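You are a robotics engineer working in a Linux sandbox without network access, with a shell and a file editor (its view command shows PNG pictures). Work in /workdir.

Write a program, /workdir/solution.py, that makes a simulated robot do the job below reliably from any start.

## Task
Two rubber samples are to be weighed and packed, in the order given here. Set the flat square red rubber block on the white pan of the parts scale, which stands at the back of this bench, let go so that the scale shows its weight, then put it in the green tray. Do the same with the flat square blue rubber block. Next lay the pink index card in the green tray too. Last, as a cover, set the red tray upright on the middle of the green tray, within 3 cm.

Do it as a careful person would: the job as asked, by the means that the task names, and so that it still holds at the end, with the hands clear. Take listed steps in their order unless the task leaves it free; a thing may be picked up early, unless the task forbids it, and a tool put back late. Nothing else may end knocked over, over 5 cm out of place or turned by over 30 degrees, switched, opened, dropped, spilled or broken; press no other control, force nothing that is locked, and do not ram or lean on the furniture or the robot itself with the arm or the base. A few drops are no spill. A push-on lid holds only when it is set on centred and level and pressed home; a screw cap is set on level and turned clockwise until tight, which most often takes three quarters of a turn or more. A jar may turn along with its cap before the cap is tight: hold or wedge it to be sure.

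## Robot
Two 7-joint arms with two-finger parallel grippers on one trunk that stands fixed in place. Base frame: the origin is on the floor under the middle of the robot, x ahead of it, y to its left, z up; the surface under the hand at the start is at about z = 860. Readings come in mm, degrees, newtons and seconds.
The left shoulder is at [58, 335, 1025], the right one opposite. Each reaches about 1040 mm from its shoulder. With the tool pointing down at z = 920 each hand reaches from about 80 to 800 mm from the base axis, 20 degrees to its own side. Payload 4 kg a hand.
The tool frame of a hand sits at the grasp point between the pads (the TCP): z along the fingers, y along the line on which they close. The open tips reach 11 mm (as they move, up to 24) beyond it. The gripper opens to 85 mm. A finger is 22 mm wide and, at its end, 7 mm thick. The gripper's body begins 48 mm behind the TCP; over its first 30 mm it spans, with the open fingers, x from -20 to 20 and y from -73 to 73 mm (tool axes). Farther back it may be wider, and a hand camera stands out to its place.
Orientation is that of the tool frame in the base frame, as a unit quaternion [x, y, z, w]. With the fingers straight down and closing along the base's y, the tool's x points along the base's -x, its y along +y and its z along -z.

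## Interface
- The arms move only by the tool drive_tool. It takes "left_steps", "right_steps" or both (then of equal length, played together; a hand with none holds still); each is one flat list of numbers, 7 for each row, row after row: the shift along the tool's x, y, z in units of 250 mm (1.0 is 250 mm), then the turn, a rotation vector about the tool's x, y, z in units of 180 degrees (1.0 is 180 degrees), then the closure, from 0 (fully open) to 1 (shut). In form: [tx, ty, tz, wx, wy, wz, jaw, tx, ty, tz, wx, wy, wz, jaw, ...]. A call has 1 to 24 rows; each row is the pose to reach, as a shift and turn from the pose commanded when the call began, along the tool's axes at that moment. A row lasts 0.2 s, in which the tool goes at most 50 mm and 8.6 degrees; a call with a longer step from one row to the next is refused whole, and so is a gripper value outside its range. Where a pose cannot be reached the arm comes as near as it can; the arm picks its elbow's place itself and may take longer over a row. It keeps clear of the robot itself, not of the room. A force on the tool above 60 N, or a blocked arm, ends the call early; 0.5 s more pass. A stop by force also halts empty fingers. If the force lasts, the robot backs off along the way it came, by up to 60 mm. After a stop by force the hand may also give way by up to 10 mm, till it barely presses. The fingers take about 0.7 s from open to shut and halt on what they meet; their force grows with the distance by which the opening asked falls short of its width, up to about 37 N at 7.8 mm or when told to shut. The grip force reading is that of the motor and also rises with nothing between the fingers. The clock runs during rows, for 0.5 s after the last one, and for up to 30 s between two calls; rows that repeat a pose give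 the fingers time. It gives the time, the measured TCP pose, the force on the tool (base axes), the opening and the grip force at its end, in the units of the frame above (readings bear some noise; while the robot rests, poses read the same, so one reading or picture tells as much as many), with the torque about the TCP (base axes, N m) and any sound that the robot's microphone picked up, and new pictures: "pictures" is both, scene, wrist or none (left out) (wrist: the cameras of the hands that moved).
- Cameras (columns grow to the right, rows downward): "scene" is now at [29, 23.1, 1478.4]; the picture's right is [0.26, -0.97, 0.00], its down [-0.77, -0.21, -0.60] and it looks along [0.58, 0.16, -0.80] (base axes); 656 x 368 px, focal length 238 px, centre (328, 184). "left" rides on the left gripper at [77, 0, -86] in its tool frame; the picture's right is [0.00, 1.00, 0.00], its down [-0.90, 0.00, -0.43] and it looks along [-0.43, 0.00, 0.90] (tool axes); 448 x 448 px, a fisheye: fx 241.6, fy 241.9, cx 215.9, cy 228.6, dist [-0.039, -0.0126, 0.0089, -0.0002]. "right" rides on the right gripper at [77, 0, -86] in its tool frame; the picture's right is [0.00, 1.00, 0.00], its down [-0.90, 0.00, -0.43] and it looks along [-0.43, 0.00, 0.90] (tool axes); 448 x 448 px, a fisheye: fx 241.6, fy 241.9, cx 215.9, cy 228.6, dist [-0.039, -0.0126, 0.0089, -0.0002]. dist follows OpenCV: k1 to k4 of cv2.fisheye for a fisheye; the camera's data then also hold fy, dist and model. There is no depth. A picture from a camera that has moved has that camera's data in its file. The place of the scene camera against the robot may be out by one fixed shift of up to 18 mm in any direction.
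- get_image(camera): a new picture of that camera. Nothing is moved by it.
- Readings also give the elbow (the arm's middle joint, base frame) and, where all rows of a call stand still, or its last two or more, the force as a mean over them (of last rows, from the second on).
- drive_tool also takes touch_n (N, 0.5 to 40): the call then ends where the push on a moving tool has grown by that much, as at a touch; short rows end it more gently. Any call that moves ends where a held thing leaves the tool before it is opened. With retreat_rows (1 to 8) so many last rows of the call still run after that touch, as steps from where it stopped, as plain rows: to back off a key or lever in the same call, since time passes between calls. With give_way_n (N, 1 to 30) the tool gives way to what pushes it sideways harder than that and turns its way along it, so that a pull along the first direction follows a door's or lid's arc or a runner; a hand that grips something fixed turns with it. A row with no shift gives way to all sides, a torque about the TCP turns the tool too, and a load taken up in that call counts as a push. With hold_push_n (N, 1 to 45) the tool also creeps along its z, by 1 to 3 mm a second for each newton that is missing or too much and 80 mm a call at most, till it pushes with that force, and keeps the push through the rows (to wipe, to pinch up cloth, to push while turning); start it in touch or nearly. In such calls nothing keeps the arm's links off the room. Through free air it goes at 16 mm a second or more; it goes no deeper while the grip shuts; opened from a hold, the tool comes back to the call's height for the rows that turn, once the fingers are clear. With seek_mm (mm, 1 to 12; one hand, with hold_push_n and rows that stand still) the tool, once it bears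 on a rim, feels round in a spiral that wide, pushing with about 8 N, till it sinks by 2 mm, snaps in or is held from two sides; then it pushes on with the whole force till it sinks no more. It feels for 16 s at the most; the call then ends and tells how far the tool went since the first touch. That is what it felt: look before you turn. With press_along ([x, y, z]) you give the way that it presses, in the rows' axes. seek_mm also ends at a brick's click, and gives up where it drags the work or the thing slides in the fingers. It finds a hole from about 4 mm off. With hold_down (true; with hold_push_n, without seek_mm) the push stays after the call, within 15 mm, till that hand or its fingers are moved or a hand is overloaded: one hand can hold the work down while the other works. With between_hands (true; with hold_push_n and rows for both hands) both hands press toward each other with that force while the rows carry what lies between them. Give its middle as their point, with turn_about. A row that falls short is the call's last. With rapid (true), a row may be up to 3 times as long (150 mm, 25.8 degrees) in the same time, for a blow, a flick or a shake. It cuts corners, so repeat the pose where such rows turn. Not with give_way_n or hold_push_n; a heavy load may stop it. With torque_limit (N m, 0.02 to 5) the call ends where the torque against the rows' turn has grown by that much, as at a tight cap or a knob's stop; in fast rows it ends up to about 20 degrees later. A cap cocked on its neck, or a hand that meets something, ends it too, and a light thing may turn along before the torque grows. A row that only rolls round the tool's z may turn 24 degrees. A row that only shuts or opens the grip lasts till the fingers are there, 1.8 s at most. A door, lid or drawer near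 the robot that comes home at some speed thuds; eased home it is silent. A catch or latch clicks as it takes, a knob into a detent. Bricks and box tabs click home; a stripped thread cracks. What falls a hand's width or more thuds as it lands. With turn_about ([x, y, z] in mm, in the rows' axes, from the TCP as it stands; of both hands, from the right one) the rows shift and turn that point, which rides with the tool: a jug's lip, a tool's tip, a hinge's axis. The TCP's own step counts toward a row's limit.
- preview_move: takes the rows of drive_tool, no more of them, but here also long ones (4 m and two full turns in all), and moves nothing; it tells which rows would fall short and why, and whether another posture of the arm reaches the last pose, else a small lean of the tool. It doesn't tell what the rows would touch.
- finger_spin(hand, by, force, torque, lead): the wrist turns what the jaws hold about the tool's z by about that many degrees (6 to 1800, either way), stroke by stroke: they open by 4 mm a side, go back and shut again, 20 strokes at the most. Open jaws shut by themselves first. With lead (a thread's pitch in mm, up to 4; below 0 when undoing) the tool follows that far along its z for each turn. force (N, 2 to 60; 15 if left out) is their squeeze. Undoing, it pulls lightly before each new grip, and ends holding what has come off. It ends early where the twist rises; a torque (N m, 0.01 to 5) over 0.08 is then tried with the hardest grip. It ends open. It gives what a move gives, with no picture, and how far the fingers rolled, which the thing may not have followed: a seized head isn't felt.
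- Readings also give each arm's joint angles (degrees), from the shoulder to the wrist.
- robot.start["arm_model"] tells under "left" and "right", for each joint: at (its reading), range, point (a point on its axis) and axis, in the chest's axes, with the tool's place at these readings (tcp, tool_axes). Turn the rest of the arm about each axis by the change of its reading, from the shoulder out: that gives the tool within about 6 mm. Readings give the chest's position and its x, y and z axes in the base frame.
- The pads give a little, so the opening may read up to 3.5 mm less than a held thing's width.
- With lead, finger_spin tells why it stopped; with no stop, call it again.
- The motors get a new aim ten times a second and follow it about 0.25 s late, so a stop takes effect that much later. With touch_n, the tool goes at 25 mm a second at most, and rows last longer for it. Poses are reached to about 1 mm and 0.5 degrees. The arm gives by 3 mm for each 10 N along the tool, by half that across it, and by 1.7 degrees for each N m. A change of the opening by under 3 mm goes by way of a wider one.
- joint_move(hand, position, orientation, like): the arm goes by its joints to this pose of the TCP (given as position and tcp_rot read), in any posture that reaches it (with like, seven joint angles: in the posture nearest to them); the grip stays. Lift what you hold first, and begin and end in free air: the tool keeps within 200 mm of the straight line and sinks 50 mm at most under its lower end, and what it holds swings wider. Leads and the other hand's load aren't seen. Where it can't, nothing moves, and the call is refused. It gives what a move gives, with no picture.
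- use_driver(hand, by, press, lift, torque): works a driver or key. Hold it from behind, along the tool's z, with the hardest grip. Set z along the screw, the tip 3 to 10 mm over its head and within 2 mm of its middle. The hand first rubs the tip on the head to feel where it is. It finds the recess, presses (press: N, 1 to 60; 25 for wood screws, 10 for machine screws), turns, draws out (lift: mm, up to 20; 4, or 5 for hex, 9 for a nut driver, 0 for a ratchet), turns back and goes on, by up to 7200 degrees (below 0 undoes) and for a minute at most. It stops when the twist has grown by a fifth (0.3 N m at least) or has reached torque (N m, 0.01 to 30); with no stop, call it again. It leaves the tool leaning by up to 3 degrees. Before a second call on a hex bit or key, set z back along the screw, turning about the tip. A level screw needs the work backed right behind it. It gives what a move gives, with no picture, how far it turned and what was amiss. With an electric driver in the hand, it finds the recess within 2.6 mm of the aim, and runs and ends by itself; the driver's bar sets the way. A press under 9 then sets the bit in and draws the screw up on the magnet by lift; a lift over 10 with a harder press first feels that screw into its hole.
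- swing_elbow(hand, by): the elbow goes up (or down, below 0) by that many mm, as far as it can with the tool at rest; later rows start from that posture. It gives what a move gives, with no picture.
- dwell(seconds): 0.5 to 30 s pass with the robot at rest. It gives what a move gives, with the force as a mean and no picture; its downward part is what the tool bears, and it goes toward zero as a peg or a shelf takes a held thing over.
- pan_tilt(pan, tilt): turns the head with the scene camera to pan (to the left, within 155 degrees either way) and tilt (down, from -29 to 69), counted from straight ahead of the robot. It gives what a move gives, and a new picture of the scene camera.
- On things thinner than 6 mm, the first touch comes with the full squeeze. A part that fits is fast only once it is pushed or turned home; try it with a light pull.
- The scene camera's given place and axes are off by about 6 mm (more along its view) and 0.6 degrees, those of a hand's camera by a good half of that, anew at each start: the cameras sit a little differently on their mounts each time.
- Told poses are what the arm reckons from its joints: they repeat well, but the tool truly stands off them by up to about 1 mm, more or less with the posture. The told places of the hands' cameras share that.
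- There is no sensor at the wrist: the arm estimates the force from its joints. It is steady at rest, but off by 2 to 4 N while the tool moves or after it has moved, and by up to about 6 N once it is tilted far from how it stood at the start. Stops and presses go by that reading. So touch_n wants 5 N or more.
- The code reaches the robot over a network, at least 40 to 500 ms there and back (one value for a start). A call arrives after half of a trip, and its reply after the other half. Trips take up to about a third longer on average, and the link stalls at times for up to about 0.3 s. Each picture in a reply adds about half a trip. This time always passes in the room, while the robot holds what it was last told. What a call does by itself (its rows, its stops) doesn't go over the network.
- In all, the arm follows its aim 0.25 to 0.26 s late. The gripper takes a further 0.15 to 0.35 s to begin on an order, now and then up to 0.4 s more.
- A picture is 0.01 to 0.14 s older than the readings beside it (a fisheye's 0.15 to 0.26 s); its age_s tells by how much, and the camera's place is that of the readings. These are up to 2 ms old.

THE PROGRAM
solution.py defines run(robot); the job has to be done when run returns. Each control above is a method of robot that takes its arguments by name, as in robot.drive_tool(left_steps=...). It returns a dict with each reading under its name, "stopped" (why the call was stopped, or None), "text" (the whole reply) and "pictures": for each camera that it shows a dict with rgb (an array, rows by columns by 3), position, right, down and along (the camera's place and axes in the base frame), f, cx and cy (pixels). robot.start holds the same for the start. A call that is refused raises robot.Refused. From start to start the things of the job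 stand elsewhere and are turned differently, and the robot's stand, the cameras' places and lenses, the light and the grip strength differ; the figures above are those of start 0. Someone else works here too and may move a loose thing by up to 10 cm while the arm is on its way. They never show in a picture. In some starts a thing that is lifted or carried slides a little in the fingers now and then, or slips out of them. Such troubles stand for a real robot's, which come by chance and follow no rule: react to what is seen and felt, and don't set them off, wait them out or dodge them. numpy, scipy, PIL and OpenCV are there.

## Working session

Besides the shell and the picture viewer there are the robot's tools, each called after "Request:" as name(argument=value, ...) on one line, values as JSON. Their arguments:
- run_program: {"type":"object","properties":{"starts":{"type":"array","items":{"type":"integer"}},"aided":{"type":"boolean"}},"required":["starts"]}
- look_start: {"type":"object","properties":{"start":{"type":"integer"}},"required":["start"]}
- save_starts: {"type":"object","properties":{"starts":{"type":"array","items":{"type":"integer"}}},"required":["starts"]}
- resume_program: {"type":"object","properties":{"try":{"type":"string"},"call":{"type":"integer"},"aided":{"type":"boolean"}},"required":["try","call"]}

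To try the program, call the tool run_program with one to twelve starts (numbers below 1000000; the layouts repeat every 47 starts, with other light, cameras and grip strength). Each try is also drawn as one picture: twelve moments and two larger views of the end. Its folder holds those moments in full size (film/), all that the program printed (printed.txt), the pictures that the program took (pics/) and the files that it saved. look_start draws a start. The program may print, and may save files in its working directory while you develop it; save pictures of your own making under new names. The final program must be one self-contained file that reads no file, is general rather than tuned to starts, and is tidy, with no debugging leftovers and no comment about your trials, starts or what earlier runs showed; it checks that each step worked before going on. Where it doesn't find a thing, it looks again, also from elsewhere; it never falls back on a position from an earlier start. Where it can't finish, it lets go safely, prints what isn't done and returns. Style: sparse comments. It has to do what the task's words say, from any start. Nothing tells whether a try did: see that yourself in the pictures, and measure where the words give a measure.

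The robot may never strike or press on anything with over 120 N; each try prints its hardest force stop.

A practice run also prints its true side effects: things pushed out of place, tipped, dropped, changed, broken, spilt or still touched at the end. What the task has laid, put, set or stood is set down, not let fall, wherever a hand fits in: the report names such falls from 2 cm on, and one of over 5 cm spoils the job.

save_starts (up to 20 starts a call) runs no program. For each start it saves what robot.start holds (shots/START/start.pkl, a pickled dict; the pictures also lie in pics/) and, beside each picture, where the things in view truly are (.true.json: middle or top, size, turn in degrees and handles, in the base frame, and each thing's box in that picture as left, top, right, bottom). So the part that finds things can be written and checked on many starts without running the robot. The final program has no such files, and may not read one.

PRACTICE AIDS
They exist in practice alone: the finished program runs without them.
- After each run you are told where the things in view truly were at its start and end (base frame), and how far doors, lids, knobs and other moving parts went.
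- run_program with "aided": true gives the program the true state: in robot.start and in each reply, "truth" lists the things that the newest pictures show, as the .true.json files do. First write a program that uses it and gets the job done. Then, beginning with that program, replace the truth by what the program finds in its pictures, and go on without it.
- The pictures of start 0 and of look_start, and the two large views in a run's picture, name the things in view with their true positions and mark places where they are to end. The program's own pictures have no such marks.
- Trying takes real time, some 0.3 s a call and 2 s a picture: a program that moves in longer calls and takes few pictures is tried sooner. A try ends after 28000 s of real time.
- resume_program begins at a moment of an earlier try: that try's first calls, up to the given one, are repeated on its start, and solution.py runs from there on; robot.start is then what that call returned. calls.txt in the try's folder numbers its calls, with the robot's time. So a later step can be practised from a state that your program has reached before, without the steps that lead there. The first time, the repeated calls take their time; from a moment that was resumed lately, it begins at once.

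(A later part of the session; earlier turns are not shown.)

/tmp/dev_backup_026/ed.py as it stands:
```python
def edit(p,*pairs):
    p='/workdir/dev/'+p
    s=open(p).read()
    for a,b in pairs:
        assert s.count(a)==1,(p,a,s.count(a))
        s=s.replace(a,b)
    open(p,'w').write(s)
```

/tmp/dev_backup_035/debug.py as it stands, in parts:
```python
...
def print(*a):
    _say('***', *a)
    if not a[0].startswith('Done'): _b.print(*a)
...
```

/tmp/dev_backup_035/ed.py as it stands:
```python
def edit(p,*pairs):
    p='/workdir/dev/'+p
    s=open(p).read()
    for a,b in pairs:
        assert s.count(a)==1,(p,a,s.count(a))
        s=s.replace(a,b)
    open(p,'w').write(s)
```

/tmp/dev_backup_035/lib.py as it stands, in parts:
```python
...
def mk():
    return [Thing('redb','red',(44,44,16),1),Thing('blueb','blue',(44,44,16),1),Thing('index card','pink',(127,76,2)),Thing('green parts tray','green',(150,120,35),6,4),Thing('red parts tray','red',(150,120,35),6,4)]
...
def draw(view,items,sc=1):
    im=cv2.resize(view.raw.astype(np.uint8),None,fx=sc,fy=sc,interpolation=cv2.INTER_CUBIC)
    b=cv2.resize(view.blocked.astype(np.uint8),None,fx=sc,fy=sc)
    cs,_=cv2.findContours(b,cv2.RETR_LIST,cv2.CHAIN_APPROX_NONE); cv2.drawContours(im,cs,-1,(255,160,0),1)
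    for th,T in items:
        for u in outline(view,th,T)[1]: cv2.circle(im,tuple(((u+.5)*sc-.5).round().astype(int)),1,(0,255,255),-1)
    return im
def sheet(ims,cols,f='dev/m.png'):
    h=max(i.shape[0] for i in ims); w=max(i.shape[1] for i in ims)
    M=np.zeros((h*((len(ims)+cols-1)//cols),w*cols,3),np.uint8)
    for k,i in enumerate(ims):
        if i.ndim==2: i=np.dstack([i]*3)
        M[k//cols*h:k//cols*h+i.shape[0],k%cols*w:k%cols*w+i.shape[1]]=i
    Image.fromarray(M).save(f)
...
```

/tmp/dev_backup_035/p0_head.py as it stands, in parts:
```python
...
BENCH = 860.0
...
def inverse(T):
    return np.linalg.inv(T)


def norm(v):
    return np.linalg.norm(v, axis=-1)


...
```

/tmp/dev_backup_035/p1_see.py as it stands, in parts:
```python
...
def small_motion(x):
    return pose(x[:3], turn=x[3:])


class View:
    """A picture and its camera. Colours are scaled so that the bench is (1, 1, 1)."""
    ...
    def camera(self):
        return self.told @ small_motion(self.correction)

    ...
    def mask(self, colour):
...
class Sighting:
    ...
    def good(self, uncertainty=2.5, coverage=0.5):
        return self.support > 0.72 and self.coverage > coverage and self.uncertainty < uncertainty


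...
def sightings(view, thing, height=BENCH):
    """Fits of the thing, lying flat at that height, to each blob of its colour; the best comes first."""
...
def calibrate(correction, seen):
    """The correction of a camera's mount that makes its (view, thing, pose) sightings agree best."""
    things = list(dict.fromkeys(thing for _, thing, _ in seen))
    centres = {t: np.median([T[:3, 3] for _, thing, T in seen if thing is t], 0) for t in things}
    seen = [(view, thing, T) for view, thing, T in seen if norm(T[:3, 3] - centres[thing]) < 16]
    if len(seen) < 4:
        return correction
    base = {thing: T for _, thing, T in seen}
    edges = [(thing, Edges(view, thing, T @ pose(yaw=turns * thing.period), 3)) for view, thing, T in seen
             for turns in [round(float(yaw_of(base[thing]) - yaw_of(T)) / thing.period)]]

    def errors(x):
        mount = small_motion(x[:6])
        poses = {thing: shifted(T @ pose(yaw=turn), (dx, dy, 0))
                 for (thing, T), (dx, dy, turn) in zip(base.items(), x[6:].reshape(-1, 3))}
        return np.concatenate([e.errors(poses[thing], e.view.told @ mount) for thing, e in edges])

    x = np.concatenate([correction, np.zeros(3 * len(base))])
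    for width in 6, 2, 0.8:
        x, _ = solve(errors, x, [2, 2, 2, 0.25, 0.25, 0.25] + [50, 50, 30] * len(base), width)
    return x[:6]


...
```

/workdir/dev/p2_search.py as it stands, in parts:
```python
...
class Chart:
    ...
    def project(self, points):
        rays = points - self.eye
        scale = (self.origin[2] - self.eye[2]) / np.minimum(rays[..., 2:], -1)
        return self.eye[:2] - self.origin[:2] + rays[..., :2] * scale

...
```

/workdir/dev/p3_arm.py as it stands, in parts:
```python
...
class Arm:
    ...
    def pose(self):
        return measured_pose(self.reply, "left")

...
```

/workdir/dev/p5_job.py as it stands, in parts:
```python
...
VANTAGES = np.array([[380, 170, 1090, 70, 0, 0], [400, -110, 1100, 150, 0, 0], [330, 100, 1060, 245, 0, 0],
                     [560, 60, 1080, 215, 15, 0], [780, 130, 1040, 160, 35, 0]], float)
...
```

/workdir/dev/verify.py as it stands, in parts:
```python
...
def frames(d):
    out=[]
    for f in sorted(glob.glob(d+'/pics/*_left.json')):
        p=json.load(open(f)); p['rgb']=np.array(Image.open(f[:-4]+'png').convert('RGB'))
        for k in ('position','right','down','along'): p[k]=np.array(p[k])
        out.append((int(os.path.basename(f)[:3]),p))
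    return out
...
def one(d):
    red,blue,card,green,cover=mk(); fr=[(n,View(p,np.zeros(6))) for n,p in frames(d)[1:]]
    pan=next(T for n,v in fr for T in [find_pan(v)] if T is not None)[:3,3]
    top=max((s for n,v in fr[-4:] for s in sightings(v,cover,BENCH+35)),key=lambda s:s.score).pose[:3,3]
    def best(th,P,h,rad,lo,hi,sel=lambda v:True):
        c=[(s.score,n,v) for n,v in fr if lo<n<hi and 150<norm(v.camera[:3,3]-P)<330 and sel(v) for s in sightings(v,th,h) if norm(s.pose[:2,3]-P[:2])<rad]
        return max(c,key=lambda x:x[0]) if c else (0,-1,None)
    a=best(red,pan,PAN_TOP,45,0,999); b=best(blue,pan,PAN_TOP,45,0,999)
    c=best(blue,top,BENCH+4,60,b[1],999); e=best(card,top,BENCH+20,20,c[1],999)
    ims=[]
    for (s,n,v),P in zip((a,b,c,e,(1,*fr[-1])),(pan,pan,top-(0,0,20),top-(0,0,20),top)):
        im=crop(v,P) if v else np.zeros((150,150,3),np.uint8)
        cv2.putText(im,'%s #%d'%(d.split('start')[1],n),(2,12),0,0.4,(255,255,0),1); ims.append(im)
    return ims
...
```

```bash
cd /workdir && python3 - <<'E'
s=open('dev/verify.py').read()
s=s.replace("""    top=max((s for n,v in fr[-4:] for s in sightings(v,cover,BENCH+35)),key=lambda s:s.score).pose[:3,3]
""","""    top=np.median([s.pose[:3,3] for n,v in fr[len(fr)//3:] for s in sightings(v,green)[:1] if s.good()],0)+(0,0,35)
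""")
open('dev/verify.py','w').write(s)
E
timeout 560 python3 dev/verify.py runs/037_* && echo ok
```

```text
numpy/_core/fromnumeric.py:3860: RuntimeWarning: Mean of empty slice.
  return _methods._mean(a, axis=axis, dtype=dtype,
numpy/_core/_methods.py:144: RuntimeWarning: invalid value encountered in scalar divide
  ret = ret.dtype.type(ret / rcount)
numpy/_core/fromnumeric.py:3860: RuntimeWarning: Mean of empty slice.
  return _methods._mean(a, axis=axis, dtype=dtype,
numpy/_core/_methods.py:144: RuntimeWarning: invalid value encountered in scalar divide
  ret = ret.dtype.type(ret / rcount)
numpy/_core/fromnumeric.py:3860: RuntimeWarning: Mean of empty slice.
  return _methods._mean(a, axis=axis, dtype=dtype,
numpy/_core/_methods.py:144: RuntimeWarning: invalid value encountered in scalar divide
  ret = ret.dtype.type(ret / rcount)
multiprocessing.pool.RemoteTraceback: 
"""
Traceback (most recent call last):
  File "/workdir/dev/verify.py", line 27, in one
    im=crop(v,P) if v else np.zeros((150,150,3),np.uint8)
       ~~~~^^^^^
  File "/workdir/dev/verify.py", line 13, in crop
    c=v.project(np.array(P,float)); r=int(half*v.pixels_per_mm(np.array(P,float)))
                                      ~~~^^^^^^^^^^^^^^^^^^^^^^^^^^^^^^^^^^^^^^^^^
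ValueError: cannot convert float NaN to integer
"""

The above exception was the direct cause of the following exception:

Traceback (most recent call last):
  File "/workdir/dev/verify.py", line 31, in <module>
    with Pool(4) as p: r=p.map(one,sys.argv[1:])
                         ~~~~~^^^^^^^^^^^^^^^^^^
ValueError: cannot convert float NaN to integer
```

```bash
cd /workdir && cat > /tmp/dbg.py <<'E'
import sys; sys.argv=['x']
src=open('dev/verify.py').read().split("if __name__")[0]; exec(src)
d='runs/037_start2001'
red,blue,card,green,cover=mk(); fr=[(n,View(p,np.zeros(6))) for n,p in frames(d)[1:]]
for n,v in fr:
    s=sightings(v,green)[:1]
    if s: s=s[0]; print(n,v.camera[:3,3].round(),s.pose[:3,3].round(),'sup %.2f cov %.2f unc %.1f'%(s.support,s.coverage,s.uncertainty),v.white.round())
    else: print(n,v.camera[:3,3].round(),None)
E
python3 /tmp/dbg.py; cat runs/037_start2001/pics/226_left.json
```

```text
8 [ 354.   97. 1176.] [571.  70. 860.] sup 0.86 cov 0.86 unc 0.4 [187. 191. 192.]
11 [ 467. -149. 1186.] [570.  61. 860.] sup 0.99 cov 0.99 unc 0.4 [196. 199. 200.]
14 [ 364.  169. 1146.] [572.  64. 860.] sup 0.98 cov 0.98 unc 0.4 [180. 183. 184.]
17 [ 599.  102. 1179.] [575.  62. 860.] sup 0.76 cov 0.76 unc 0.2 [190. 194. 196.]
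20 [ 791.  104. 1150.] [522.  31. 860.] sup 0.29 cov 0.11 unc 5.6 [188. 192. 194.]
26 [ 886.  263. 1078.] [645. -11. 860.] sup 0.25 cov 0.13 unc 7.3 [192. 195. 198.]
28 [ 891.  263. 1012.] None
36 [ 890.  262. 1021.] None
41 [ 527. -280. 1061.] [576.  57. 860.] sup 0.92 cov 0.46 unc 1.1 [192. 195. 196.]
52 [ 523. -287. 1118.] [572.  58. 860.] sup 0.62 cov 0.54 unc 0.9 [187. 190. 192.]
58 [ 532. -292. 1111.] [569.  58. 860.] sup 0.62 cov 0.53 unc 1.0 [189. 192. 194.]
61 [ 535. -294. 1044.] [574.  59. 860.] sup 0.60 cov 0.37 unc 1.0 [186. 189. 190.]
68 [ 533. -294. 1053.] [575.  57. 860.] sup 0.67 cov 0.44 unc 0.9 [189. 192. 193.]
72 [ 541.  -19. 1036.] [573.  68. 860.] sup 0.42 cov 0.41 unc 0.4 [193. 197. 199.]
82 [ 540.  -19. 1079.] [575.  66. 860.] sup 0.41 cov 0.41 unc 0.3 [202. 205. 208.]
88 [ 369.  124. 1070.] [569.  64. 860.] sup 0.90 cov 0.44 unc 0.6 [174. 176. 176.]
90 [ 369.  124. 1006.] None
96 [ 369.  125. 1071.] [569.  64. 860.] sup 0.90 cov 0.44 unc 0.6 [175. 177. 177.]
101 [ 386.  192. 1071.] [505. 109. 860.] sup 0.16 cov 0.10 unc 1.4 [184. 186. 187.]
103 [ 386.  192. 1006.] None
110 [ 385.  192. 1014.] None
115 [ 525. -298. 1058.] [616.  46. 860.] sup 0.63 cov 0.42 unc 1.0 [202. 206. 207.]
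124 [ 526. -300. 1113.] [567.  58. 860.] sup 0.54 cov 0.51 unc 0.9 [199. 202. 203.]
130 [ 525. -300. 1110.] [558.  77. 860.] sup 0.42 cov 0.34 unc 1.4 [188. 192. 193.]
132 [ 526. -302. 1044.] [631.  43. 860.] sup 0.60 cov 0.34 unc 1.1 [188. 192. 194.]
139 [ 526. -301. 1053.] [617.  46. 860.] sup 0.61 cov 0.41 unc 1.0 [204. 207. 209.]
144 [ 568.   44. 1037.] [574.  70. 860.] sup 0.49 cov 0.49 unc 0.2 [198. 202. 204.]
153 [ 565.   41. 1079.] [554.  62. 860.] sup 0.49 cov 0.49 unc 0.2 [197. 201. 203.]
159 [ 548.  246. 1036.] [575.  65. 860.] sup 1.00 cov 0.44 unc 0.5 [197. 198. 198.]
161 [546. 245. 973.] None
173 [ 477.  208. 1052.] [572.  68. 860.] sup 1.00 cov 0.33 unc 0.6 [183. 185. 184.]
179 [ 477.  415. 1038.] None
181 [476. 414. 972.] None
188 [478. 413. 980.] [570.  71. 860.] sup 0.43 cov 0.17 unc 6.5 [192. 193. 195.]
191 [629. 185. 999.] [597.  70. 860.] sup 0.20 cov 0.19 unc 1.3 [190. 193. 195.]
200 [ 631.  185. 1061.] [577.  62. 860.] sup 0.50 cov 0.50 unc 0.3 [191. 195. 197.]
206 [ 445.  -87. 1080.] [573.  67. 860.] sup 0.68 cov 0.60 unc 0.3 [184. 186. 186.]
208 [ 445.  -87. 1017.] [570.  67. 860.] sup 0.56 cov 0.54 unc 0.3 [198. 201. 202.]
214 [ 444.  -88. 1010.] [569.  66. 860.] sup 0.67 cov 0.54 unc 0.4 [180. 183. 184.]
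218 [ 569.   15. 1046.] [575.  69. 860.] sup 0.52 cov 0.51 unc 0.2 [204. 208. 211.]
226 [ 596.  -30. 1105.] None
{"position": [596.4, -30.5, 1105.4], "right": [-0.9086, 0.4177, 0.0015], "down": [0.3762, 0.8166, 0.4379], "along": [0.1818, 0.3985, -0.899], "f": 241.6, "cx": 215.9, "cy": 228.6, "fy": 241.9, "dist": [-0.039, -0.0126, 0.0089, -0.0002], "model": "fisheye", "age_s": 0.175}
```

```bash
cd /workdir && cat > /tmp/dbg.py <<'E'
import sys; sys.argv=['x']
src=open('dev/verify.py').read().split("if __name__")[0]; exec(src)
d='runs/037_start2001'
red,blue,card,green,cover=mk(); fr={n:View(p,np.zeros(6)) for n,p in frames(d)[1:]}
ims=[]
for n in 82,153,200:
    v=fr[n]; ims.append(draw(v,[(green,s.pose) for s in sightings(v,green)[:1]]))
for n in 82,153,200: ims.append(fr[n].mask('green')*255)
sheet(ims,3)
E
python3 /tmp/dbg.py
```

```text
(no output)
```

View /workdir/dev/m.png

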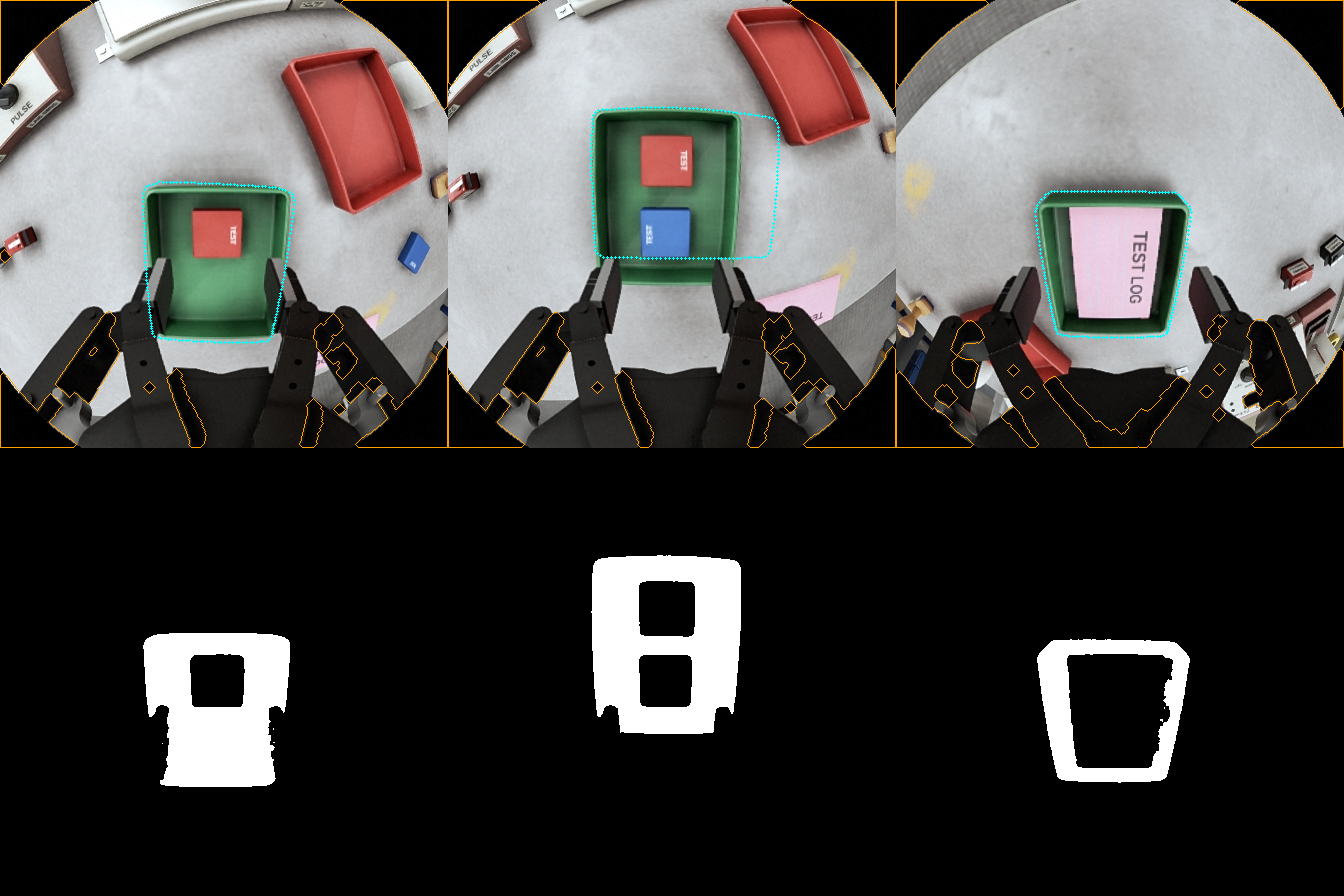

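```bash
cd /workdir && python3 - <<'E'
s=open('dev/verify.py').read()
s=s.replace("for n,v in fr[len(fr)//3:] for s in sightings(v,green)[:1] if s.good()]","for n,v in fr for s in sightings(v,green)[:1] if s.good()]")
s=s.replace("e=best(card,top,BENCH+20,20,c[1],999)","e=best(card,top,BENCH+20,20,c[1],999,lambda v:v.project(top)[1]>120 and abs(v.project(top)[0]-216)<70)")
open('dev/verify.py','w').write(s)
E
timeout 560 python3 dev/verify.py runs/037_* && echo ok
```

```text
numpy/_core/fromnumeric.py:3860: RuntimeWarning: Mean of empty slice.
  return _methods._mean(a, axis=axis, dtype=dtype,
numpy/_core/_methods.py:144: RuntimeWarning: invalid value encountered in scalar divide
  ret = ret.dtype.type(ret / rcount)
multiprocessing.pool.RemoteTraceback: 
"""
Traceback (most recent call last):
  File "/workdir/dev/verify.py", line 27, in one
    im=crop(v,P) if v else np.zeros((150,150,3),np.uint8)
       ~~~~^^^^^
  File "/workdir/dev/verify.py", line 13, in crop
    c=v.project(np.array(P,float)); r=int(half*v.pixels_per_mm(np.array(P,float)))
                                      ~~~^^^^^^^^^^^^^^^^^^^^^^^^^^^^^^^^^^^^^^^^^
ValueError: cannot convert float NaN to integer
"""

The above exception was the direct cause of the following exception:

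Traceback (most recent call last):
  File "/workdir/dev/verify.py", line 31, in <module>
    with Pool(4) as p: r=p.map(one,sys.argv[1:])
                         ~~~~~^^^^^^^^^^^^^^^^^^
ValueError: cannot convert float NaN to integer
```

View /workdir/dev/m.png

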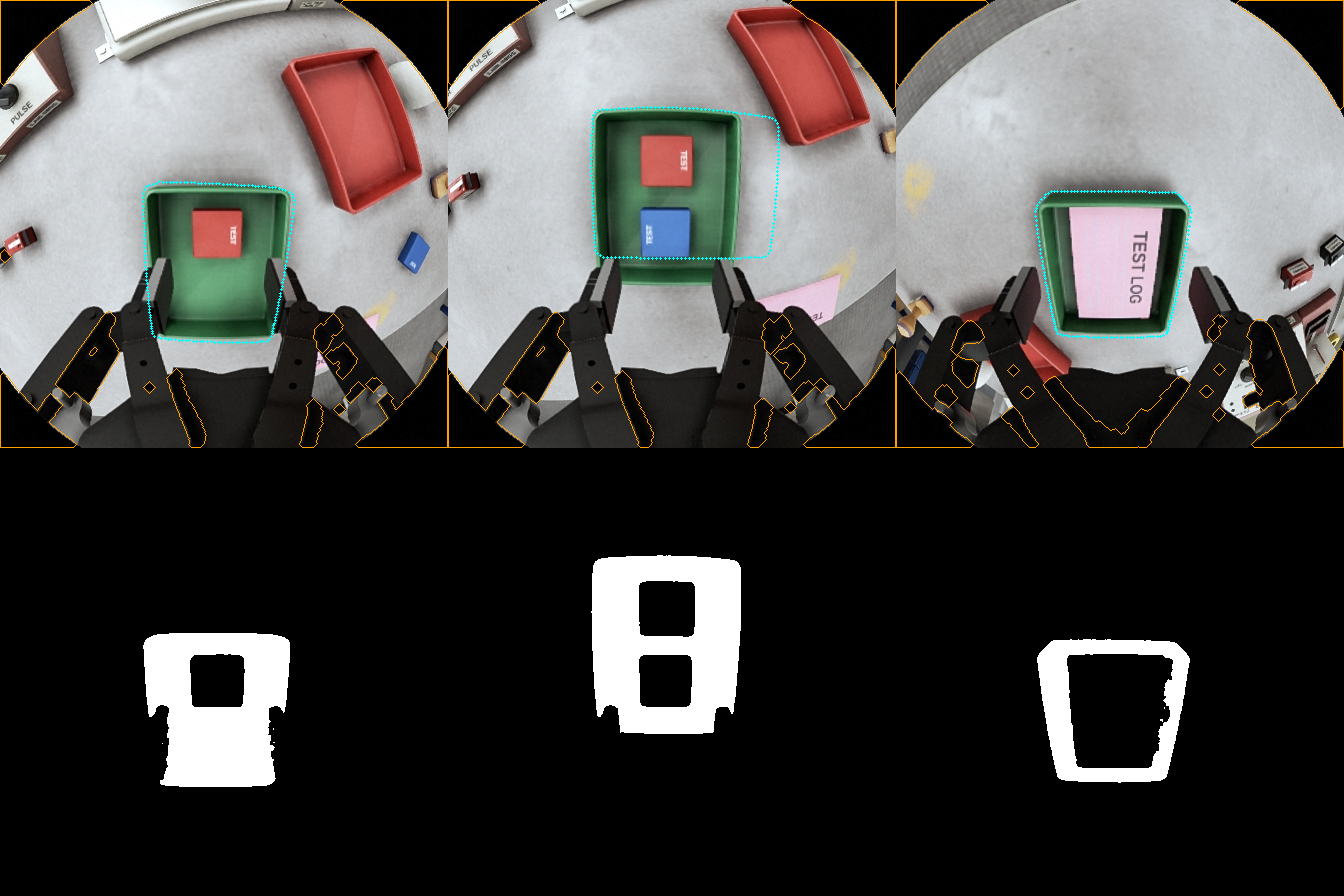

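```bash
cd /workdir && cat > dev/t30.py <<'E'
import sys
args=sys.argv[1:]
exec(open('dev/verify.py').read().split("if __name__")[0])
MOUNT=np.eye(4); MOUNT[:3]=np.column_stack([(0,1,0),(-0.9,0,-0.43),(-0.43,0,0.9),(77,0,-86)]); MOUNT[:3,:3]=Rotation.from_matrix(MOUNT[:3,:3]).as_matrix()
def tool_of(p):
    C=np.eye(4); C[:3]=np.column_stack([p[k] for k in ("right","down","along","position")]); C[:3,:3]=Rotation.from_matrix(C[:3,:3]).as_matrix()
    return C@inverse(MOUNT)
def survey_views(d,corr):
    vs=[]
    for n,p in frames(d)[1:30]:
        T=tool_of(p); k=norm(VANTAGES[:,:3]-T[:3,3]).argmin()
        if norm(VANTAGES[k,:3]-T[:3,3])<8 and k>=len(vs)-1:
            v=View(p,corr,T,85.0)
            if k==len(vs): vs.append(v)
            elif v.white[1]<vs[k].white[1]: vs[k]=v
    return vs
def go(d):
    corr=np.zeros(6); vs=survey_views(d,corr); th=mk(); out=[]
    for it in range(3):
        seen=[(v,t,f.pose) for v in vs for t in th for f in sightings(v,t)[:1] if f.good(coverage=0.6)]
        corr[:]=calibrate(corr,seen); out.append('%2d %s'%(len(seen),''.join(str(sum(x[1] is t for x in seen)) for t in th)))
        out.append(str(corr.round(1)))
    return d[5:]+' '+str(len(vs))+' | '+' '.join(out)
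if __name__=='__main__':
    with Pool(4) as p: print('\n'.join(p.map(go,args)))
E
timeout 560 python3 dev/t30.py runs/037_*
```

```text
037_start2001 5 | 14 12443 [-1.3  0.6 -5.4  0.2 -0.1  0. ] 14 12443 [-1.3  0.7 -5.3  0.2 -0.1  0. ] 14 12443 [-1.3  0.7 -5.3  0.2 -0.1  0. ]
037_start2002 5 | 17 33443 [ 2.4 -1.2  1.3 -0.1  0.  -0.3] 17 33443 [ 2.4 -1.2  1.3 -0.1  0.  -0.3] 17 33443 [ 2.4 -1.2  1.3 -0.1  0.  -0.3]
037_start2003 5 | 13 33421 [-1.6  2.4 -7.  -0.2  0.1 -0.1] 18 33444 [-0.3  3.4 -6.1 -0.  -0.1 -0.2] 18 33444 [-0.3  3.3 -6.1 -0.  -0.1 -0.2]
037_start2004 5 | 17 32444 [ 0.2  1.2  0.4 -0.3 -0.1 -0.2] 17 32444 [ 0.2  1.2  0.4 -0.3 -0.1 -0.2] 17 32444 [ 0.2  1.2  0.4 -0.3 -0.1 -0.2]
037_start2005 5 | 13 32224 [ 0.1 -0.2  1.4 -0.1 -0.   0.1] 13 32224 [ 0.  -0.2  1.4 -0.1 -0.   0.1] 13 32224 [ 0.  -0.2  1.4 -0.1 -0.   0.1]
037_start2006 5 | 18 43443 [ 2.7 -1.3 -2.7 -0.   0.3 -0.3] 18 43443 [ 2.6 -1.3 -2.7 -0.   0.3 -0.3] 18 43443 [ 2.6 -1.3 -2.7 -0.   0.3 -0.3]
037_start2007 5 | 11 23321 [ 2.2  1.6 -7.1 -0.1  0.3 -0.1] 14 23342 [ 2.1  2.6 -7.4  0.1  0.3  0. ] 13 23341 [ 2.1  2.2 -7.4  0.   0.3  0.1]
037_start2008 5 | 11 22412 [-3.3 -4.2 -6.8  0.   0.2 -0.3] 17 23444 [-1.8 -1.8 -6.7  0.3 -0.1 -0.4] 16 23443 [-1.8 -1.6 -6.7  0.4 -0.1 -0.4]
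037_start2009 5 | 10 22402 [ 3.2  2.1 -8.3 -0.1  0.2 -0.2] 14 22424 [ 4.2  4.  -8.9  0.2  0.  -0.2] 14 22424 [ 4.2  4.  -8.9  0.2  0.  -0.2]
037_start2010 5 | 12 14232 [ 3.5 -1.8  4.2 -0.3  0.  -0.4] 12 14232 [ 3.5 -1.7  4.2 -0.3  0.  -0.4] 12 14232 [ 3.5 -1.7  4.2 -0.3  0.  -0.4]
037_start2011 5 | 15 23424 [-0.1  2.6 -1.  -0.1  0.2  0.1] 15 23424 [-0.1  2.6 -1.  -0.1  0.2  0.1] 15 23424 [-0.1  2.6 -1.  -0.1  0.2  0.1]
037_start2012 5 | 13 22414 [ 3.1 -1.2 -6.7  0.2 -0.1  0.2] 15 22434 [ 3.1 -1.2 -6.7  0.2 -0.1  0.2] 15 22434 [ 3.1 -1.2 -6.7  0.2 -0.1  0.2]
```

```bash
cd /workdir && cat > dev/t31.py <<'E'
exec(open('dev/t30.py').read().split("def go(d)")[0])
def run2(vs,corr,n):
    th=mk(); out=[]
    for it in range(n):
        seen=[(v,t,f.pose) for v in vs for t in th for f in sightings(v,t)[:1] if f.good(coverage=0.6)]
        corr[:]=calibrate(corr,seen); out.append((len(seen),corr.copy()))
    return out
def go(d):
    corr=np.zeros(6); vs=survey_views(d,corr); ref=run2(vs,corr,3)[-1][1]; res=[]
    told=[v.told@small_motion(ref) for v in vs]
    for e in ([0,0,-14,0,0,0],[0,0,14,0,0,0],[7,-7,-10,.6,.6,.5],[-7,7,10,-.6,.6,-.5]):
        for v,T in zip(vs,told): v.told=T@inverse(small_motion(np.array(e,float)))
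        corr[:]=0; o=run2(vs,corr,3)
        res.append(' '.join('%d:%.1f'%(n,norm((c-e)[:3])) for n,c in o))
    return d[5:]+' | '+' | '.join(res)
if __name__=='__main__':
    with Pool(4) as p: print('\n'.join(p.map(go,args)))
E
timeout 570 python3 dev/t31.py runs/037_*
```

```text
037_start2001 | 4:2.6 14:0.1 14:0.1 | 10:0.5 14:0.1 14:0.1 | 11:1.1 14:0.1 14:0.1 | 13:1.5 14:0.1 14:0.1
037_start2002 | 10:3.3 17:0.2 17:0.1 | 11:2.7 17:0.2 17:0.1 | 15:2.0 17:0.1 17:0.1 | 14:2.3 17:0.2 17:0.2
037_start2003 | 10:1.1 18:0.1 18:0.1 | 14:1.9 18:0.1 18:0.1 | 14:1.4 18:0.1 18:0.1 | 17:2.1 18:0.1 18:0.1
037_start2004 | 9:1.8 18:0.1 17:0.1 | 11:4.9 17:0.3 17:0.2 | 13:1.1 17:0.1 17:0.1 | 14:1.0 17:0.1 17:0.1
037_start2005 | 7:3.1 13:0.2 13:0.2 | 9:2.4 13:0.2 13:0.2 | 12:14.1 12:14.1 12:14.1 | 13:2.0 13:0.3 13:0.3
037_start2006 | 10:3.9 18:0.2 18:0.2 | 13:3.4 18:0.3 18:0.2 | 14:3.5 18:0.1 18:0.1 | 15:1.0 18:0.1 18:0.2
037_start2007 | 8:1.9 14:0.5 13:0.3 | 9:2.5 13:0.4 13:0.5 | 11:1.1 13:0.2 13:0.2 | 13:4.2 13:0.3 13:0.3
037_start2008 | 9:4.2 16:0.3 16:0.2 | 13:3.1 17:0.4 17:0.4 | 12:2.7 17:0.1 17:0.1 | 15:1.3 17:0.4 17:0.4
037_start2009 | 7:1.5 14:0.3 14:0.3 | 10:2.4 14:0.2 14:0.2 | 12:1.8 14:0.3 14:0.3 | 13:1.3 14:0.4 14:0.4
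037_start2010 | 6:2.1 12:0.4 12:0.4 | 8:2.1 12:0.3 12:0.3 | 10:3.0 12:0.2 12:0.3 | 11:3.0 12:0.8 12:0.8
037_start2011 | 10:2.9 15:0.2 15:0.1 | 9:3.4 15:0.2 15:0.2 | 14:2.2 15:0.1 15:0.1 | 15:1.1 15:0.2 15:0.2
037_start2012 | 8:3.7 15:0.1 15:0.2 | 10:3.5 15:0.1 15:0.1 | 12:2.3 15:0.2 15:0.1 | 13:1.6 15:0.3 15:0.3
```

```bash
cd /workdir && python3 - <<'E'
s=open('dev/verify.py').read()
s=s.replace("for n,v in fr for s in sightings(v,green)[:1] if s.good()]","for n,v in fr for s in sightings(v,green)[:1] if s.coverage>0.4]")
open('dev/verify.py','w').write(s)
E
timeout 560 python3 dev/verify.py runs/037_* && echo ok
```

```text
ok
```

View /workdir/dev/m.png

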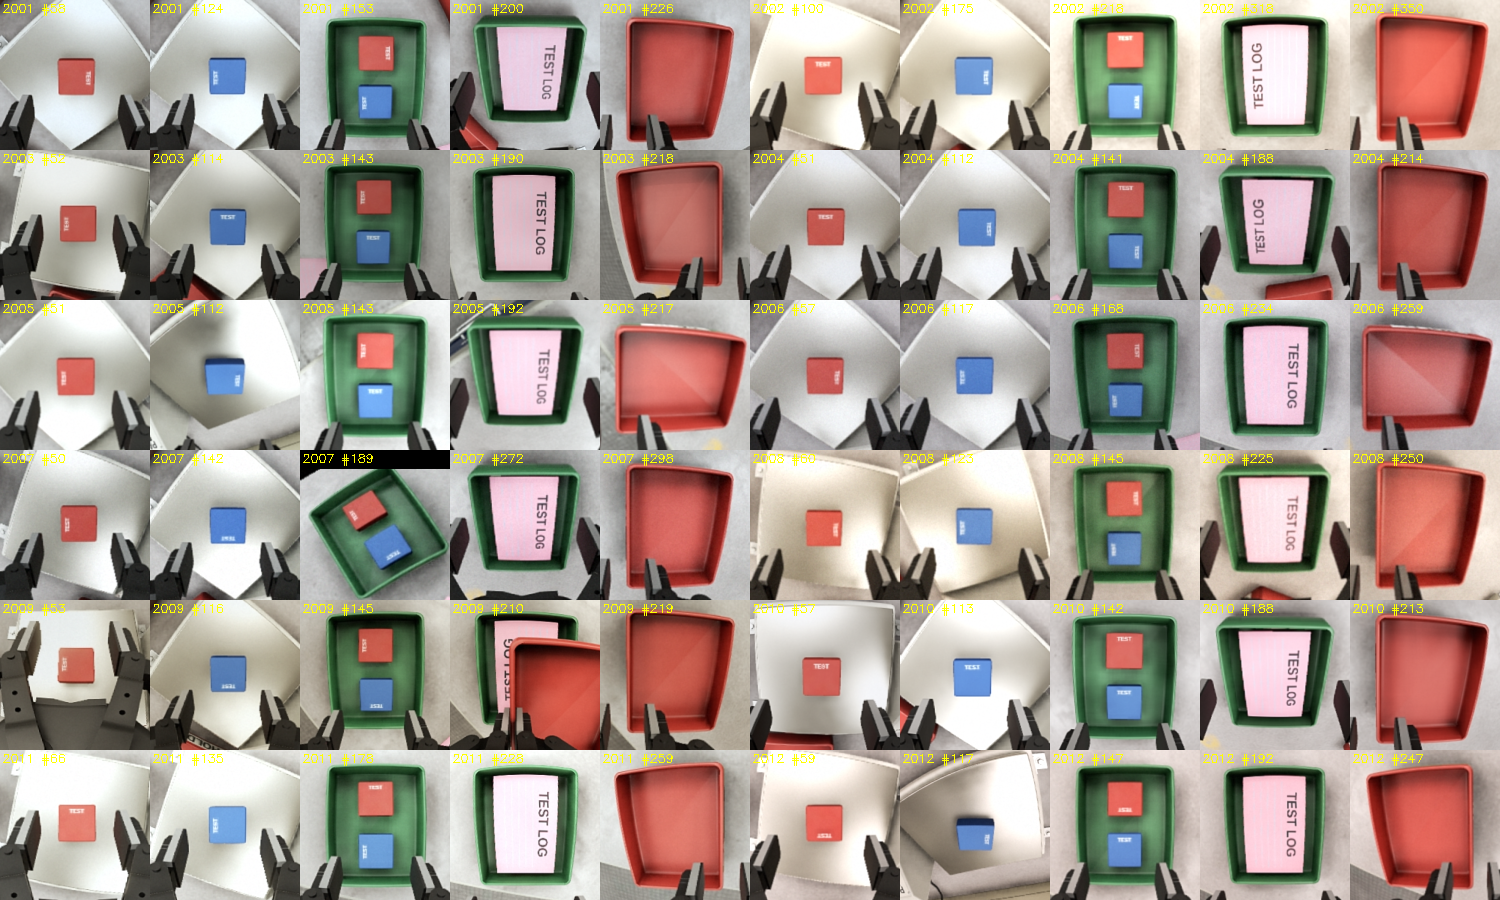

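```bash
cd /workdir && python3 - <<'E'
exec(open('dev/ed.py').read())
edit('p1_see.py',
('''    seen = [(view, thing, T) for view, thing, T in seen if norm(T[:3, 3] - centres[thing]) < 16]
    if len(seen) < 4:
        return correction
''','''    strays = [norm(T[:3, 3] - centres[thing]) for _, thing, T in seen]
    seen = [sighting for sighting, stray in zip(seen, strays) if stray < max(16, 1.5 * np.median(strays))]
    if len(seen) < 4:
        return correction
'''))
E
timeout 570 python3 dev/t31.py runs/037_start200[1579] runs/037_start2010 && ./build.sh dev
```

```text
037_start2001 | 4:2.6 14:0.1 14:0.1 | 10:0.5 14:0.1 14:0.1 | 11:0.6 14:0.1 14:0.1 | 13:1.5 14:0.1 14:0.1
037_start2005 | 7:3.1 13:0.2 13:0.2 | 9:2.4 13:0.2 13:0.2 | 12:0.9 13:0.1 13:0.1 | 13:1.7 13:0.3 13:0.3
037_start2007 | 8:1.9 14:0.5 13:0.3 | 9:2.5 13:0.4 13:0.5 | 11:1.2 13:0.2 13:0.2 | 13:4.2 13:0.3 13:0.3
037_start2009 | 7:1.5 14:0.3 14:0.3 | 10:2.4 14:0.2 14:0.2 | 12:1.0 14:0.3 14:0.3 | 13:0.8 14:0.4 14:0.4
037_start2010 | 6:2.1 12:0.4 12:0.4 | 8:2.1 12:0.3 12:0.3 | 10:1.7 12:0.3 12:0.3 | 11:3.0 12:0.8 12:0.8
```

Request:
run_program(starts=[2002,2006,2007], aided=true)

```text
start 2002: the program ran to its end; ended at 407 s after 241 calls; force stops 0; side effects: none; picture: runs/038_start2002/film.png
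truly, at the start (base frame, mm): rubber sample middle [840.0, 185.0, 868.0], turned -97.0 degrees; parts scale pan top [485.0, -255.0, 898.0], turned 180.0 degrees; green parts tray middle [573.0, 92.0, 877.0], turned -37.0 degrees; rubber sample middle [394.0, 110.0, 868.0], turned 141.0 degrees; index card middle [415.0, 277.0, 861.0], turned -173.0 degrees; red parts tray middle [363.0, -74.0, 877.0], turned -10.0 degrees; parts scale power switch middle [358.0, -188.0, 927.0], turned to 44.0 degrees (shut 0.0, open 44.0); parts scale tare button middle [305.0, -189.0, 917.0], slid to -0.0 (shut 0.0, open 3.0); parts scale load cell middle [485.0, -255.0, 895.0], slid to 0.0 (shut -1.0, open 4.0); parts scale hold button middle [252.0, -189.0, 917.0], slid to -0.0 (shut 0.0, open 3.0); rubber stamp middle [240.0, 100.0, 899.0], turned 180.0 degrees; servo tester pulse dial middle [693.0, -186.0, 921.0], turned to 0.0 degrees (shut 0.0, open 100.0); nose cone middle [195.0, -40.0, 897.0], turned 177.0 degrees; servo middle [715.0, -50.0, 878.0], turned 175.0 degrees; parts scale cord middle [295.0, -414.0, 874.0]; servo tester power switch middle [773.0, -180.0, 920.0], turned to -0.0 degrees (shut 0.0, open 44.0)
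truly, at the end (base frame, mm): parts scale pan top [485.0, -255.0, 898.0], turned 180.0 degrees; green parts tray middle [574.0, 91.0, 877.0], turned -37.0 degrees; red parts tray middle [575.0, 91.0, 912.0], turned -37.0 degrees; parts scale plug middle [285.0, -496.0, 960.0], turned 180.0 degrees; servo middle [715.0, -50.0, 878.0], turned 175.0 degrees; servo middle [795.0, -50.0, 878.0], turned -173.0 degrees; parts scale cord middle [295.0, -414.0, 874.0]; servo tester pulse dial middle [693.0, -186.0, 921.0], turned to 0.0 degrees (shut 0.0, open 100.0); servo middle [875.0, -50.0, 878.0], turned -178.0 degrees; rubber stamp middle [240.0, 100.0, 899.0], turned 180.0 degrees; parts scale power switch middle [358.0, -188.0, 927.0], turned to 44.0 degrees (shut 0.0, open 44.0); servo tester middle [770.0, -230.0, 920.0], turned 180.0 degrees
truly, parts that move: parts scale power switch turns from 0 (shut) to 44 (open) degrees: 44 at the start, 44 to 44 on the way, 44 at the end; parts scale tare button slides from 0 (shut) to 3 (open) mm: -0 at the start, -0 to -0 on the way, -0 at the end; parts scale load cell slides from -1 (shut) to 4 (open) mm: 0 at the start, 0 to 0.4 on the way, -0 at the end; parts scale hold button slides from 0 (shut) to 3 (open) mm: -0 at the start, -0 to -0 on the way, -0 at the end; servo tester pulse dial turns from 0 (shut) to 100 (open) degrees: 0 at the start, 0 to 0 on the way, 0 at the end; servo tester power switch turns from 0 (shut) to 44 (open) degrees: -0 at the start, -0 to -0 on the way, -0 at the end; hardness tester zero button slides from 0 (shut) to 3 (open) mm: -0 at the start, -0 to -0 on the way, -0 at the end; hardness tester ram slides from 0 (shut) to 46 (open) mm: 0 at the start, 0 to 0 on the way, 0 at the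 end

start 2006: the program ran to its end; ended at 322 s after 181 calls; force stops 0; side effects: none; picture: runs/038_start2006/film.png
truly, at the start (base frame, mm): rubber sample middle [735.0, 129.0, 868.0], turned 121.0 degrees; parts scale pan top [485.0, -255.0, 898.0], turned 180.0 degrees; green parts tray middle [588.0, 179.0, 877.0], turned 108.0 degrees; rubber sample middle [321.0, 250.0, 868.0], turned -92.0 degrees; index card middle [420.0, 264.0, 861.0], turned 32.0 degrees; red parts tray middle [389.0, 99.0, 877.0], turned 56.0 degrees; parts scale power switch middle [358.0, -188.0, 927.0], turned to 44.0 degrees (shut 0.0, open 44.0); parts scale tare button middle [305.0, -189.0, 917.0], slid to -0.0 (shut 0.0, open 3.0); parts scale load cell middle [485.0, -255.0, 895.0], slid to 0.0 (shut -1.0, open 4.0); parts scale hold button middle [252.0, -189.0, 917.0], slid to -0.0 (shut 0.0, open 3.0); servo tester pulse dial middle [693.0, -186.0, 921.0], turned to 0.0 degrees (shut 0.0, open 100.0); nose cone middle [240.0, 17.0, 897.0], turned 177.0 degrees; rubber stamp middle [240.0, 100.0, 899.0], turned 180.0 degrees; servo tester power switch middle [773.0, -180.0, 920.0], turned to -0.0 degrees (shut 0.0, open 44.0); servo tester middle [770.0, -230.0, 920.0], turned 180.0 degrees; servo middle [760.0, 7.0, 878.0], turned 175.0 degrees
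truly, at the end (base frame, mm): parts scale pan top [485.0, -255.0, 898.0], turned 180.0 degrees; green parts tray middle [588.0, 179.0, 877.0], turned 108.0 degrees; red parts tray middle [592.0, 180.0, 912.0], turned 108.0 degrees; parts scale plug middle [285.0, -496.0, 960.0], turned 180.0 degrees; parts scale cord middle [295.0, -414.0, 874.0]; servo middle [760.0, 7.0, 878.0], turned 175.0 degrees; rubber stamp middle [240.0, 100.0, 899.0], turned 180.0 degrees; servo middle [840.0, 7.0, 878.0], turned -173.0 degrees; nose cone middle [240.0, 17.0, 897.0], turned 177.0 degrees
truly, parts that move: parts scale power switch turns from 0 (shut) to 44 (open) degrees: 44 at the start, 44 to 44 on the way, 44 at the end; parts scale tare button slides from 0 (shut) to 3 (open) mm: -0 at the start, -0 to -0 on the way, -0 at the end; parts scale load cell slides from -1 (shut) to 4 (open) mm: 0 at the start, 0 to 0.3 on the way, -0 at the end; parts scale hold button slides from 0 (shut) to 3 (open) mm: -0 at the start, -0 to -0 on the way, -0 at the end; servo tester pulse dial turns from 0 (shut) to 100 (open) degrees: 0 at the start, 0 to 0 on the way, 0 at the end; servo tester power switch turns from 0 (shut) to 44 (open) degrees: -0 at the start, -0 to -0 on the way, -0 at the end; preparation bench spare motor drawer slides from 0 (shut) to 328 (open) mm: 0 at the start, 0 to 0 on the way, 0 at the end; hardness tester zero button slides from 0 (shut) to 3 (open) mm: -0 at the start, -0 to -0 on the way, -0 at the end
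Setback: the index card slipped out of the fingers.

start 2007: the program ran to its end; ended at 352 s after 209 calls; force stops 0; side effects: none; picture: runs/038_start2007/film.png
truly, at the start (base frame, mm): rubber sample middle [807.0, 64.0, 868.0], turned -34.0 degrees; parts scale pan top [485.0, -255.0, 898.0], turned 180.0 degrees; green parts tray middle [629.0, 163.0, 877.0], turned -174.0 degrees; rubber sample middle [218.0, 177.0, 868.0], turned 37.0 degrees; index card middle [403.0, 134.0, 861.0], turned -44.0 degrees; red parts tray middle [366.0, -62.0, 877.0], turned 175.0 degrees; parts scale power switch middle [358.0, -188.0, 927.0], turned to 44.0 degrees (shut 0.0, open 44.0); parts scale tare button middle [305.0, -189.0, 917.0], slid to -0.0 (shut 0.0, open 3.0); parts scale load cell middle [485.0, -255.0, 895.0], slid to 0.0 (shut -1.0, open 4.0); parts scale hold button middle [252.0, -189.0, 917.0], slid to -0.0 (shut 0.0, open 3.0); nose cone middle [240.0, -83.0, 897.0], turned 177.0 degrees; servo tester pulse dial middle [693.0, -186.0, 921.0], turned to 0.0 degrees (shut 0.0, open 100.0); rubber stamp middle [240.0, 100.0, 899.0], turned 180.0 degrees; parts scale cord middle [295.0, -414.0, 874.0]; parts scale plug middle [285.0, -496.0, 960.0], turned 180.0 degrees; servo tester middle [770.0, -230.0, 920.0], turned 180.0 degrees
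truly, at the end (base frame, mm): parts scale pan top [485.0, -255.0, 898.0], turned 180.0 degrees; green parts tray middle [629.0, 163.0, 877.0], turned -174.0 degrees; red parts tray middle [629.0, 164.0, 912.0], turned -174.0 degrees; parts scale plug middle [285.0, -496.0, 960.0], turned 180.0 degrees; parts scale cord middle [295.0, -414.0, 874.0]; servo middle [760.0, -93.0, 878.0], turned 175.0 degrees; servo middle [840.0, -93.0, 878.0], turned -173.0 degrees; servo tester pulse dial middle [693.0, -186.0, 921.0], turned to 0.0 degrees (shut 0.0, open 100.0); rubber stamp middle [240.0, 100.0, 899.0], turned 180.0 degrees
truly, parts that move: parts scale power switch turns from 0 (shut) to 44 (open) degrees: 44 at the start, 44 to 44 on the way, 44 at the end; parts scale tare button slides from 0 (shut) to 3 (open) mm: -0 at the start, -0 to -0 on the way, -0 at the end; parts scale load cell slides from -1 (shut) to 4 (open) mm: 0 at the start, 0 to 0.2 on the way, -0 at the end; parts scale hold button slides from 0 (shut) to 3 (open) mm: -0 at the start, -0 to -0 on the way, -0 at the end; servo tester pulse dial turns from 0 (shut) to 100 (open) degrees: 0 at the start, 0 to 0 on the way, 0 at the end; servo tester power switch turns from 0 (shut) to 44 (open) degrees: -0 at the start, -0 to -0 on the way, -0 at the end; hardness tester zero button slides from 0 (shut) to 3 (open) mm: -0 at the start, -0 to -0 on the way, -0 at the end; hardness tester ram slides from 0 (shut) to 46 (open) mm: 0 at the start, 0 to 0 on the way, 0 at the end
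Setback: the red block slipped out of the fingers.
```

```bash
cd /workdir && grep -A28 'Done confirm_packed blue' runs/038_start2002/dev.txt | grep -vE 'ranked|route' | cut -c1-190; echo; grep -A24 'Done confirm_packed index' runs/038_start2006/dev.txt | grep -vE 'ranked|route' | cut -c1-190; grep -c . runs/037_start2002/calls.txt; cat runs/037_start2002/printed.txt
```

```text
 269.1 #163 *** Done confirm_packed blue block
 269.1 #164 grasp index card (413.5,278.3,874.6 y7.4 t0.0) open 85.0 detour flush cost 0.0 cpu 0.2
 276.5 #167 track index card True (413.7,277.4,860.0 y7.4 t0.0) err [-1.3  0.4  0. ] yaw 0.4 truetilt 0
 282.4 #171 track index card True (413.3,277.2,860.0 y7.5 t0.0) err [-1.7  0.2  0. ] yaw 0.5 truetilt 0
 285.5 #174    stop stopped in row 9 (left hand): the force on the tool changed by as much as was asked; the commanded pose now li [413.3, 276.9, 871.1] [3.0, -1.2, 0.5] 84.7 []
 288.1 #174 lower ends -3.5 [3.0, -1.2, 0.5] [12.5, 20.9, 5.2, 118.1, -2.6, 41.1, -13.1]
 290.1 #176 placement (414.8,287.3,874.8 y90.0 t0.1) thing (415.0,287.0,860.0 y90.0 t0.0) cpu 0.1
 309.6 #187 track index card True (414.0,289.8,860.0 y89.9 t0.0) err [-1.   0.8  0. ] yaw -0.1 truetilt 0
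 309.6 #188 grasp index card (414.1,342.8,864.6 y-90.1 t0.0) open 85.0   cost 4.0 cpu 0.3
 322.6 #192 track index card True (413.8,290.0,860.0 y89.9 t0.0) err [-1.2  1.   0. ] yaw -0.1 truetilt 0
 326.1 #194 track index card True (413.8,290.4,860.0 y89.9 t0.0) err [-1.2  1.4  0. ] yaw -0.1 truetilt 0
 331.7 #197 lower ends 0.0 [1.9, 1.1, 2.0] [-2.0, 21.5, 0.3, 118.8, 0.2, 39.8, 92.3]
 336.4 #200 hold index card (412.9,288.7,891.5 y90.3 t0.4) err [-1.1  1.7  1.5] yaw 0.3 truetilt 0 open 76.1
 336.4 #201 placement (529.6,126.0,883.0 y-37.5 t0.2) thing (571.9,92.3,880.0 y142.9 t0.0) cpu 0.0
 343.9 #204 hold index card (571.4,93.0,909.8 y142.7 t0.3) err [-1.6  1.   1.8] yaw -0.3 truetilt 0 open 76.1
 343.9 #204 track green tray True (571.8,92.0,860.0 y142.9 t0.0) err [-1.2  1.   0.5] yaw -0.1 truetilt 0
 343.9 #205 placement (529.5,124.7,883.2 y-37.7 t0.2) thing (571.8,92.0,880.0 y142.9 t0.0) cpu 0.0
 348.1 #208    stop stopped in row 7 (left hand): the force on the tool changed by as much as was asked; the commanded pose now li [530.5, 124.6, 885.2] [2.5, -0.3, 0.9] 76.1 []
 350.2 #208 lower ends 2.0 [2.5, -0.3, 0.9] [28.2, 36.1, 7.7, 86.8, -5.3, 57.3, 18.7]
 358.3 #213 track green tray True (572.3,92.2,860.0 y142.9 t0.0) err [-1.7  1.2  0.5] yaw -0.1 truetilt 0
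 358.3 #213 track index card True (572.2,91.7,880.0 y142.6 t0.0) err [-0.8  0.7  0. ] yaw -0.4 truetilt 0
 358.3 #213 *** Done confirm_packed index card
 358.3 #214 grasp red tray (372.4,-16.8,895.0 y-9.8 t0.0) open 30   cost 0.0 cpu 0.4

 280.4 #157 *** Done confirm_packed index card
 280.4 #158 grasp red tray (430.2,160.6,895.0 y-34.4 t0.0) open 30   cost 1.0 cpu 0.4
 287.7 #161 track red tray True (388.0,100.1,860.0 y55.6 t0.0) err [-1.   1.1  0.5] yaw -0.4 truetilt 0
 290.9 #163 track red tray True (387.1,100.8,860.0 y55.6 t0.0) err [-1.9  1.8  0.5] yaw -0.4 truetilt 0
 296.6 #166 lower ends 0.2 [0.4, -1.9, 2.9] [18.1, 23.8, -8.5, 107.4, 4.5, 49.0, 5.7]
 300.9 #169 hold red tray (386.4,103.0,888.8 y55.3 t1.0) err [-3.4  3.7  0.3] yaw -0.7 truetilt 1 open 4.0
 300.9 #170 placement (566.6,248.7,930.4 y18.1 t0.7) thing (587.4,180.0,895.0 y107.5 t0.0) cpu 0.0
 306.7 #172 hold red tray (574.4,127.4,921.3 y107.2 t0.7) err [-3.4  0.5 -0.2] yaw -0.8 truetilt 0 open 4.0
 306.7 #172 track green tray True (587.6,179.2,860.0 y107.6 t0.0) err [-0.4  0.2  0.5] yaw -0.4 truetilt 0
 306.7 #173 placement (565.3,247.3,934.2 y18.2 t0.9) thing (587.6,179.2,895.0 y107.6 t0.0) cpu 0.0
 311.3 #176    stop stopped in row 6 (left hand): the force on the tool changed by as much as was asked; the commanded pose now li [565.5, 248.0, 934.4] [0.9, -3.1, 1.8] 4.0 []
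 313.1 #176 lower ends 0.2 [0.9, -3.1, 1.8] [12.6, 32.0, 5.7, 84.0, -3.5, 63.1, -24.5]
 319.5 #180 track red tray True (591.0,180.5,895.0 y108.2 t0.0) err [-1.   0.5  0.5] yaw 0.2 truetilt 0
 319.5 #180 *** Done confirm_covered red tray
 321.6 #181 *** Done.
309
Setback: the fingers did not get hold of the index card.
Setback: the fingers did not get hold of the index card.
Done.
```

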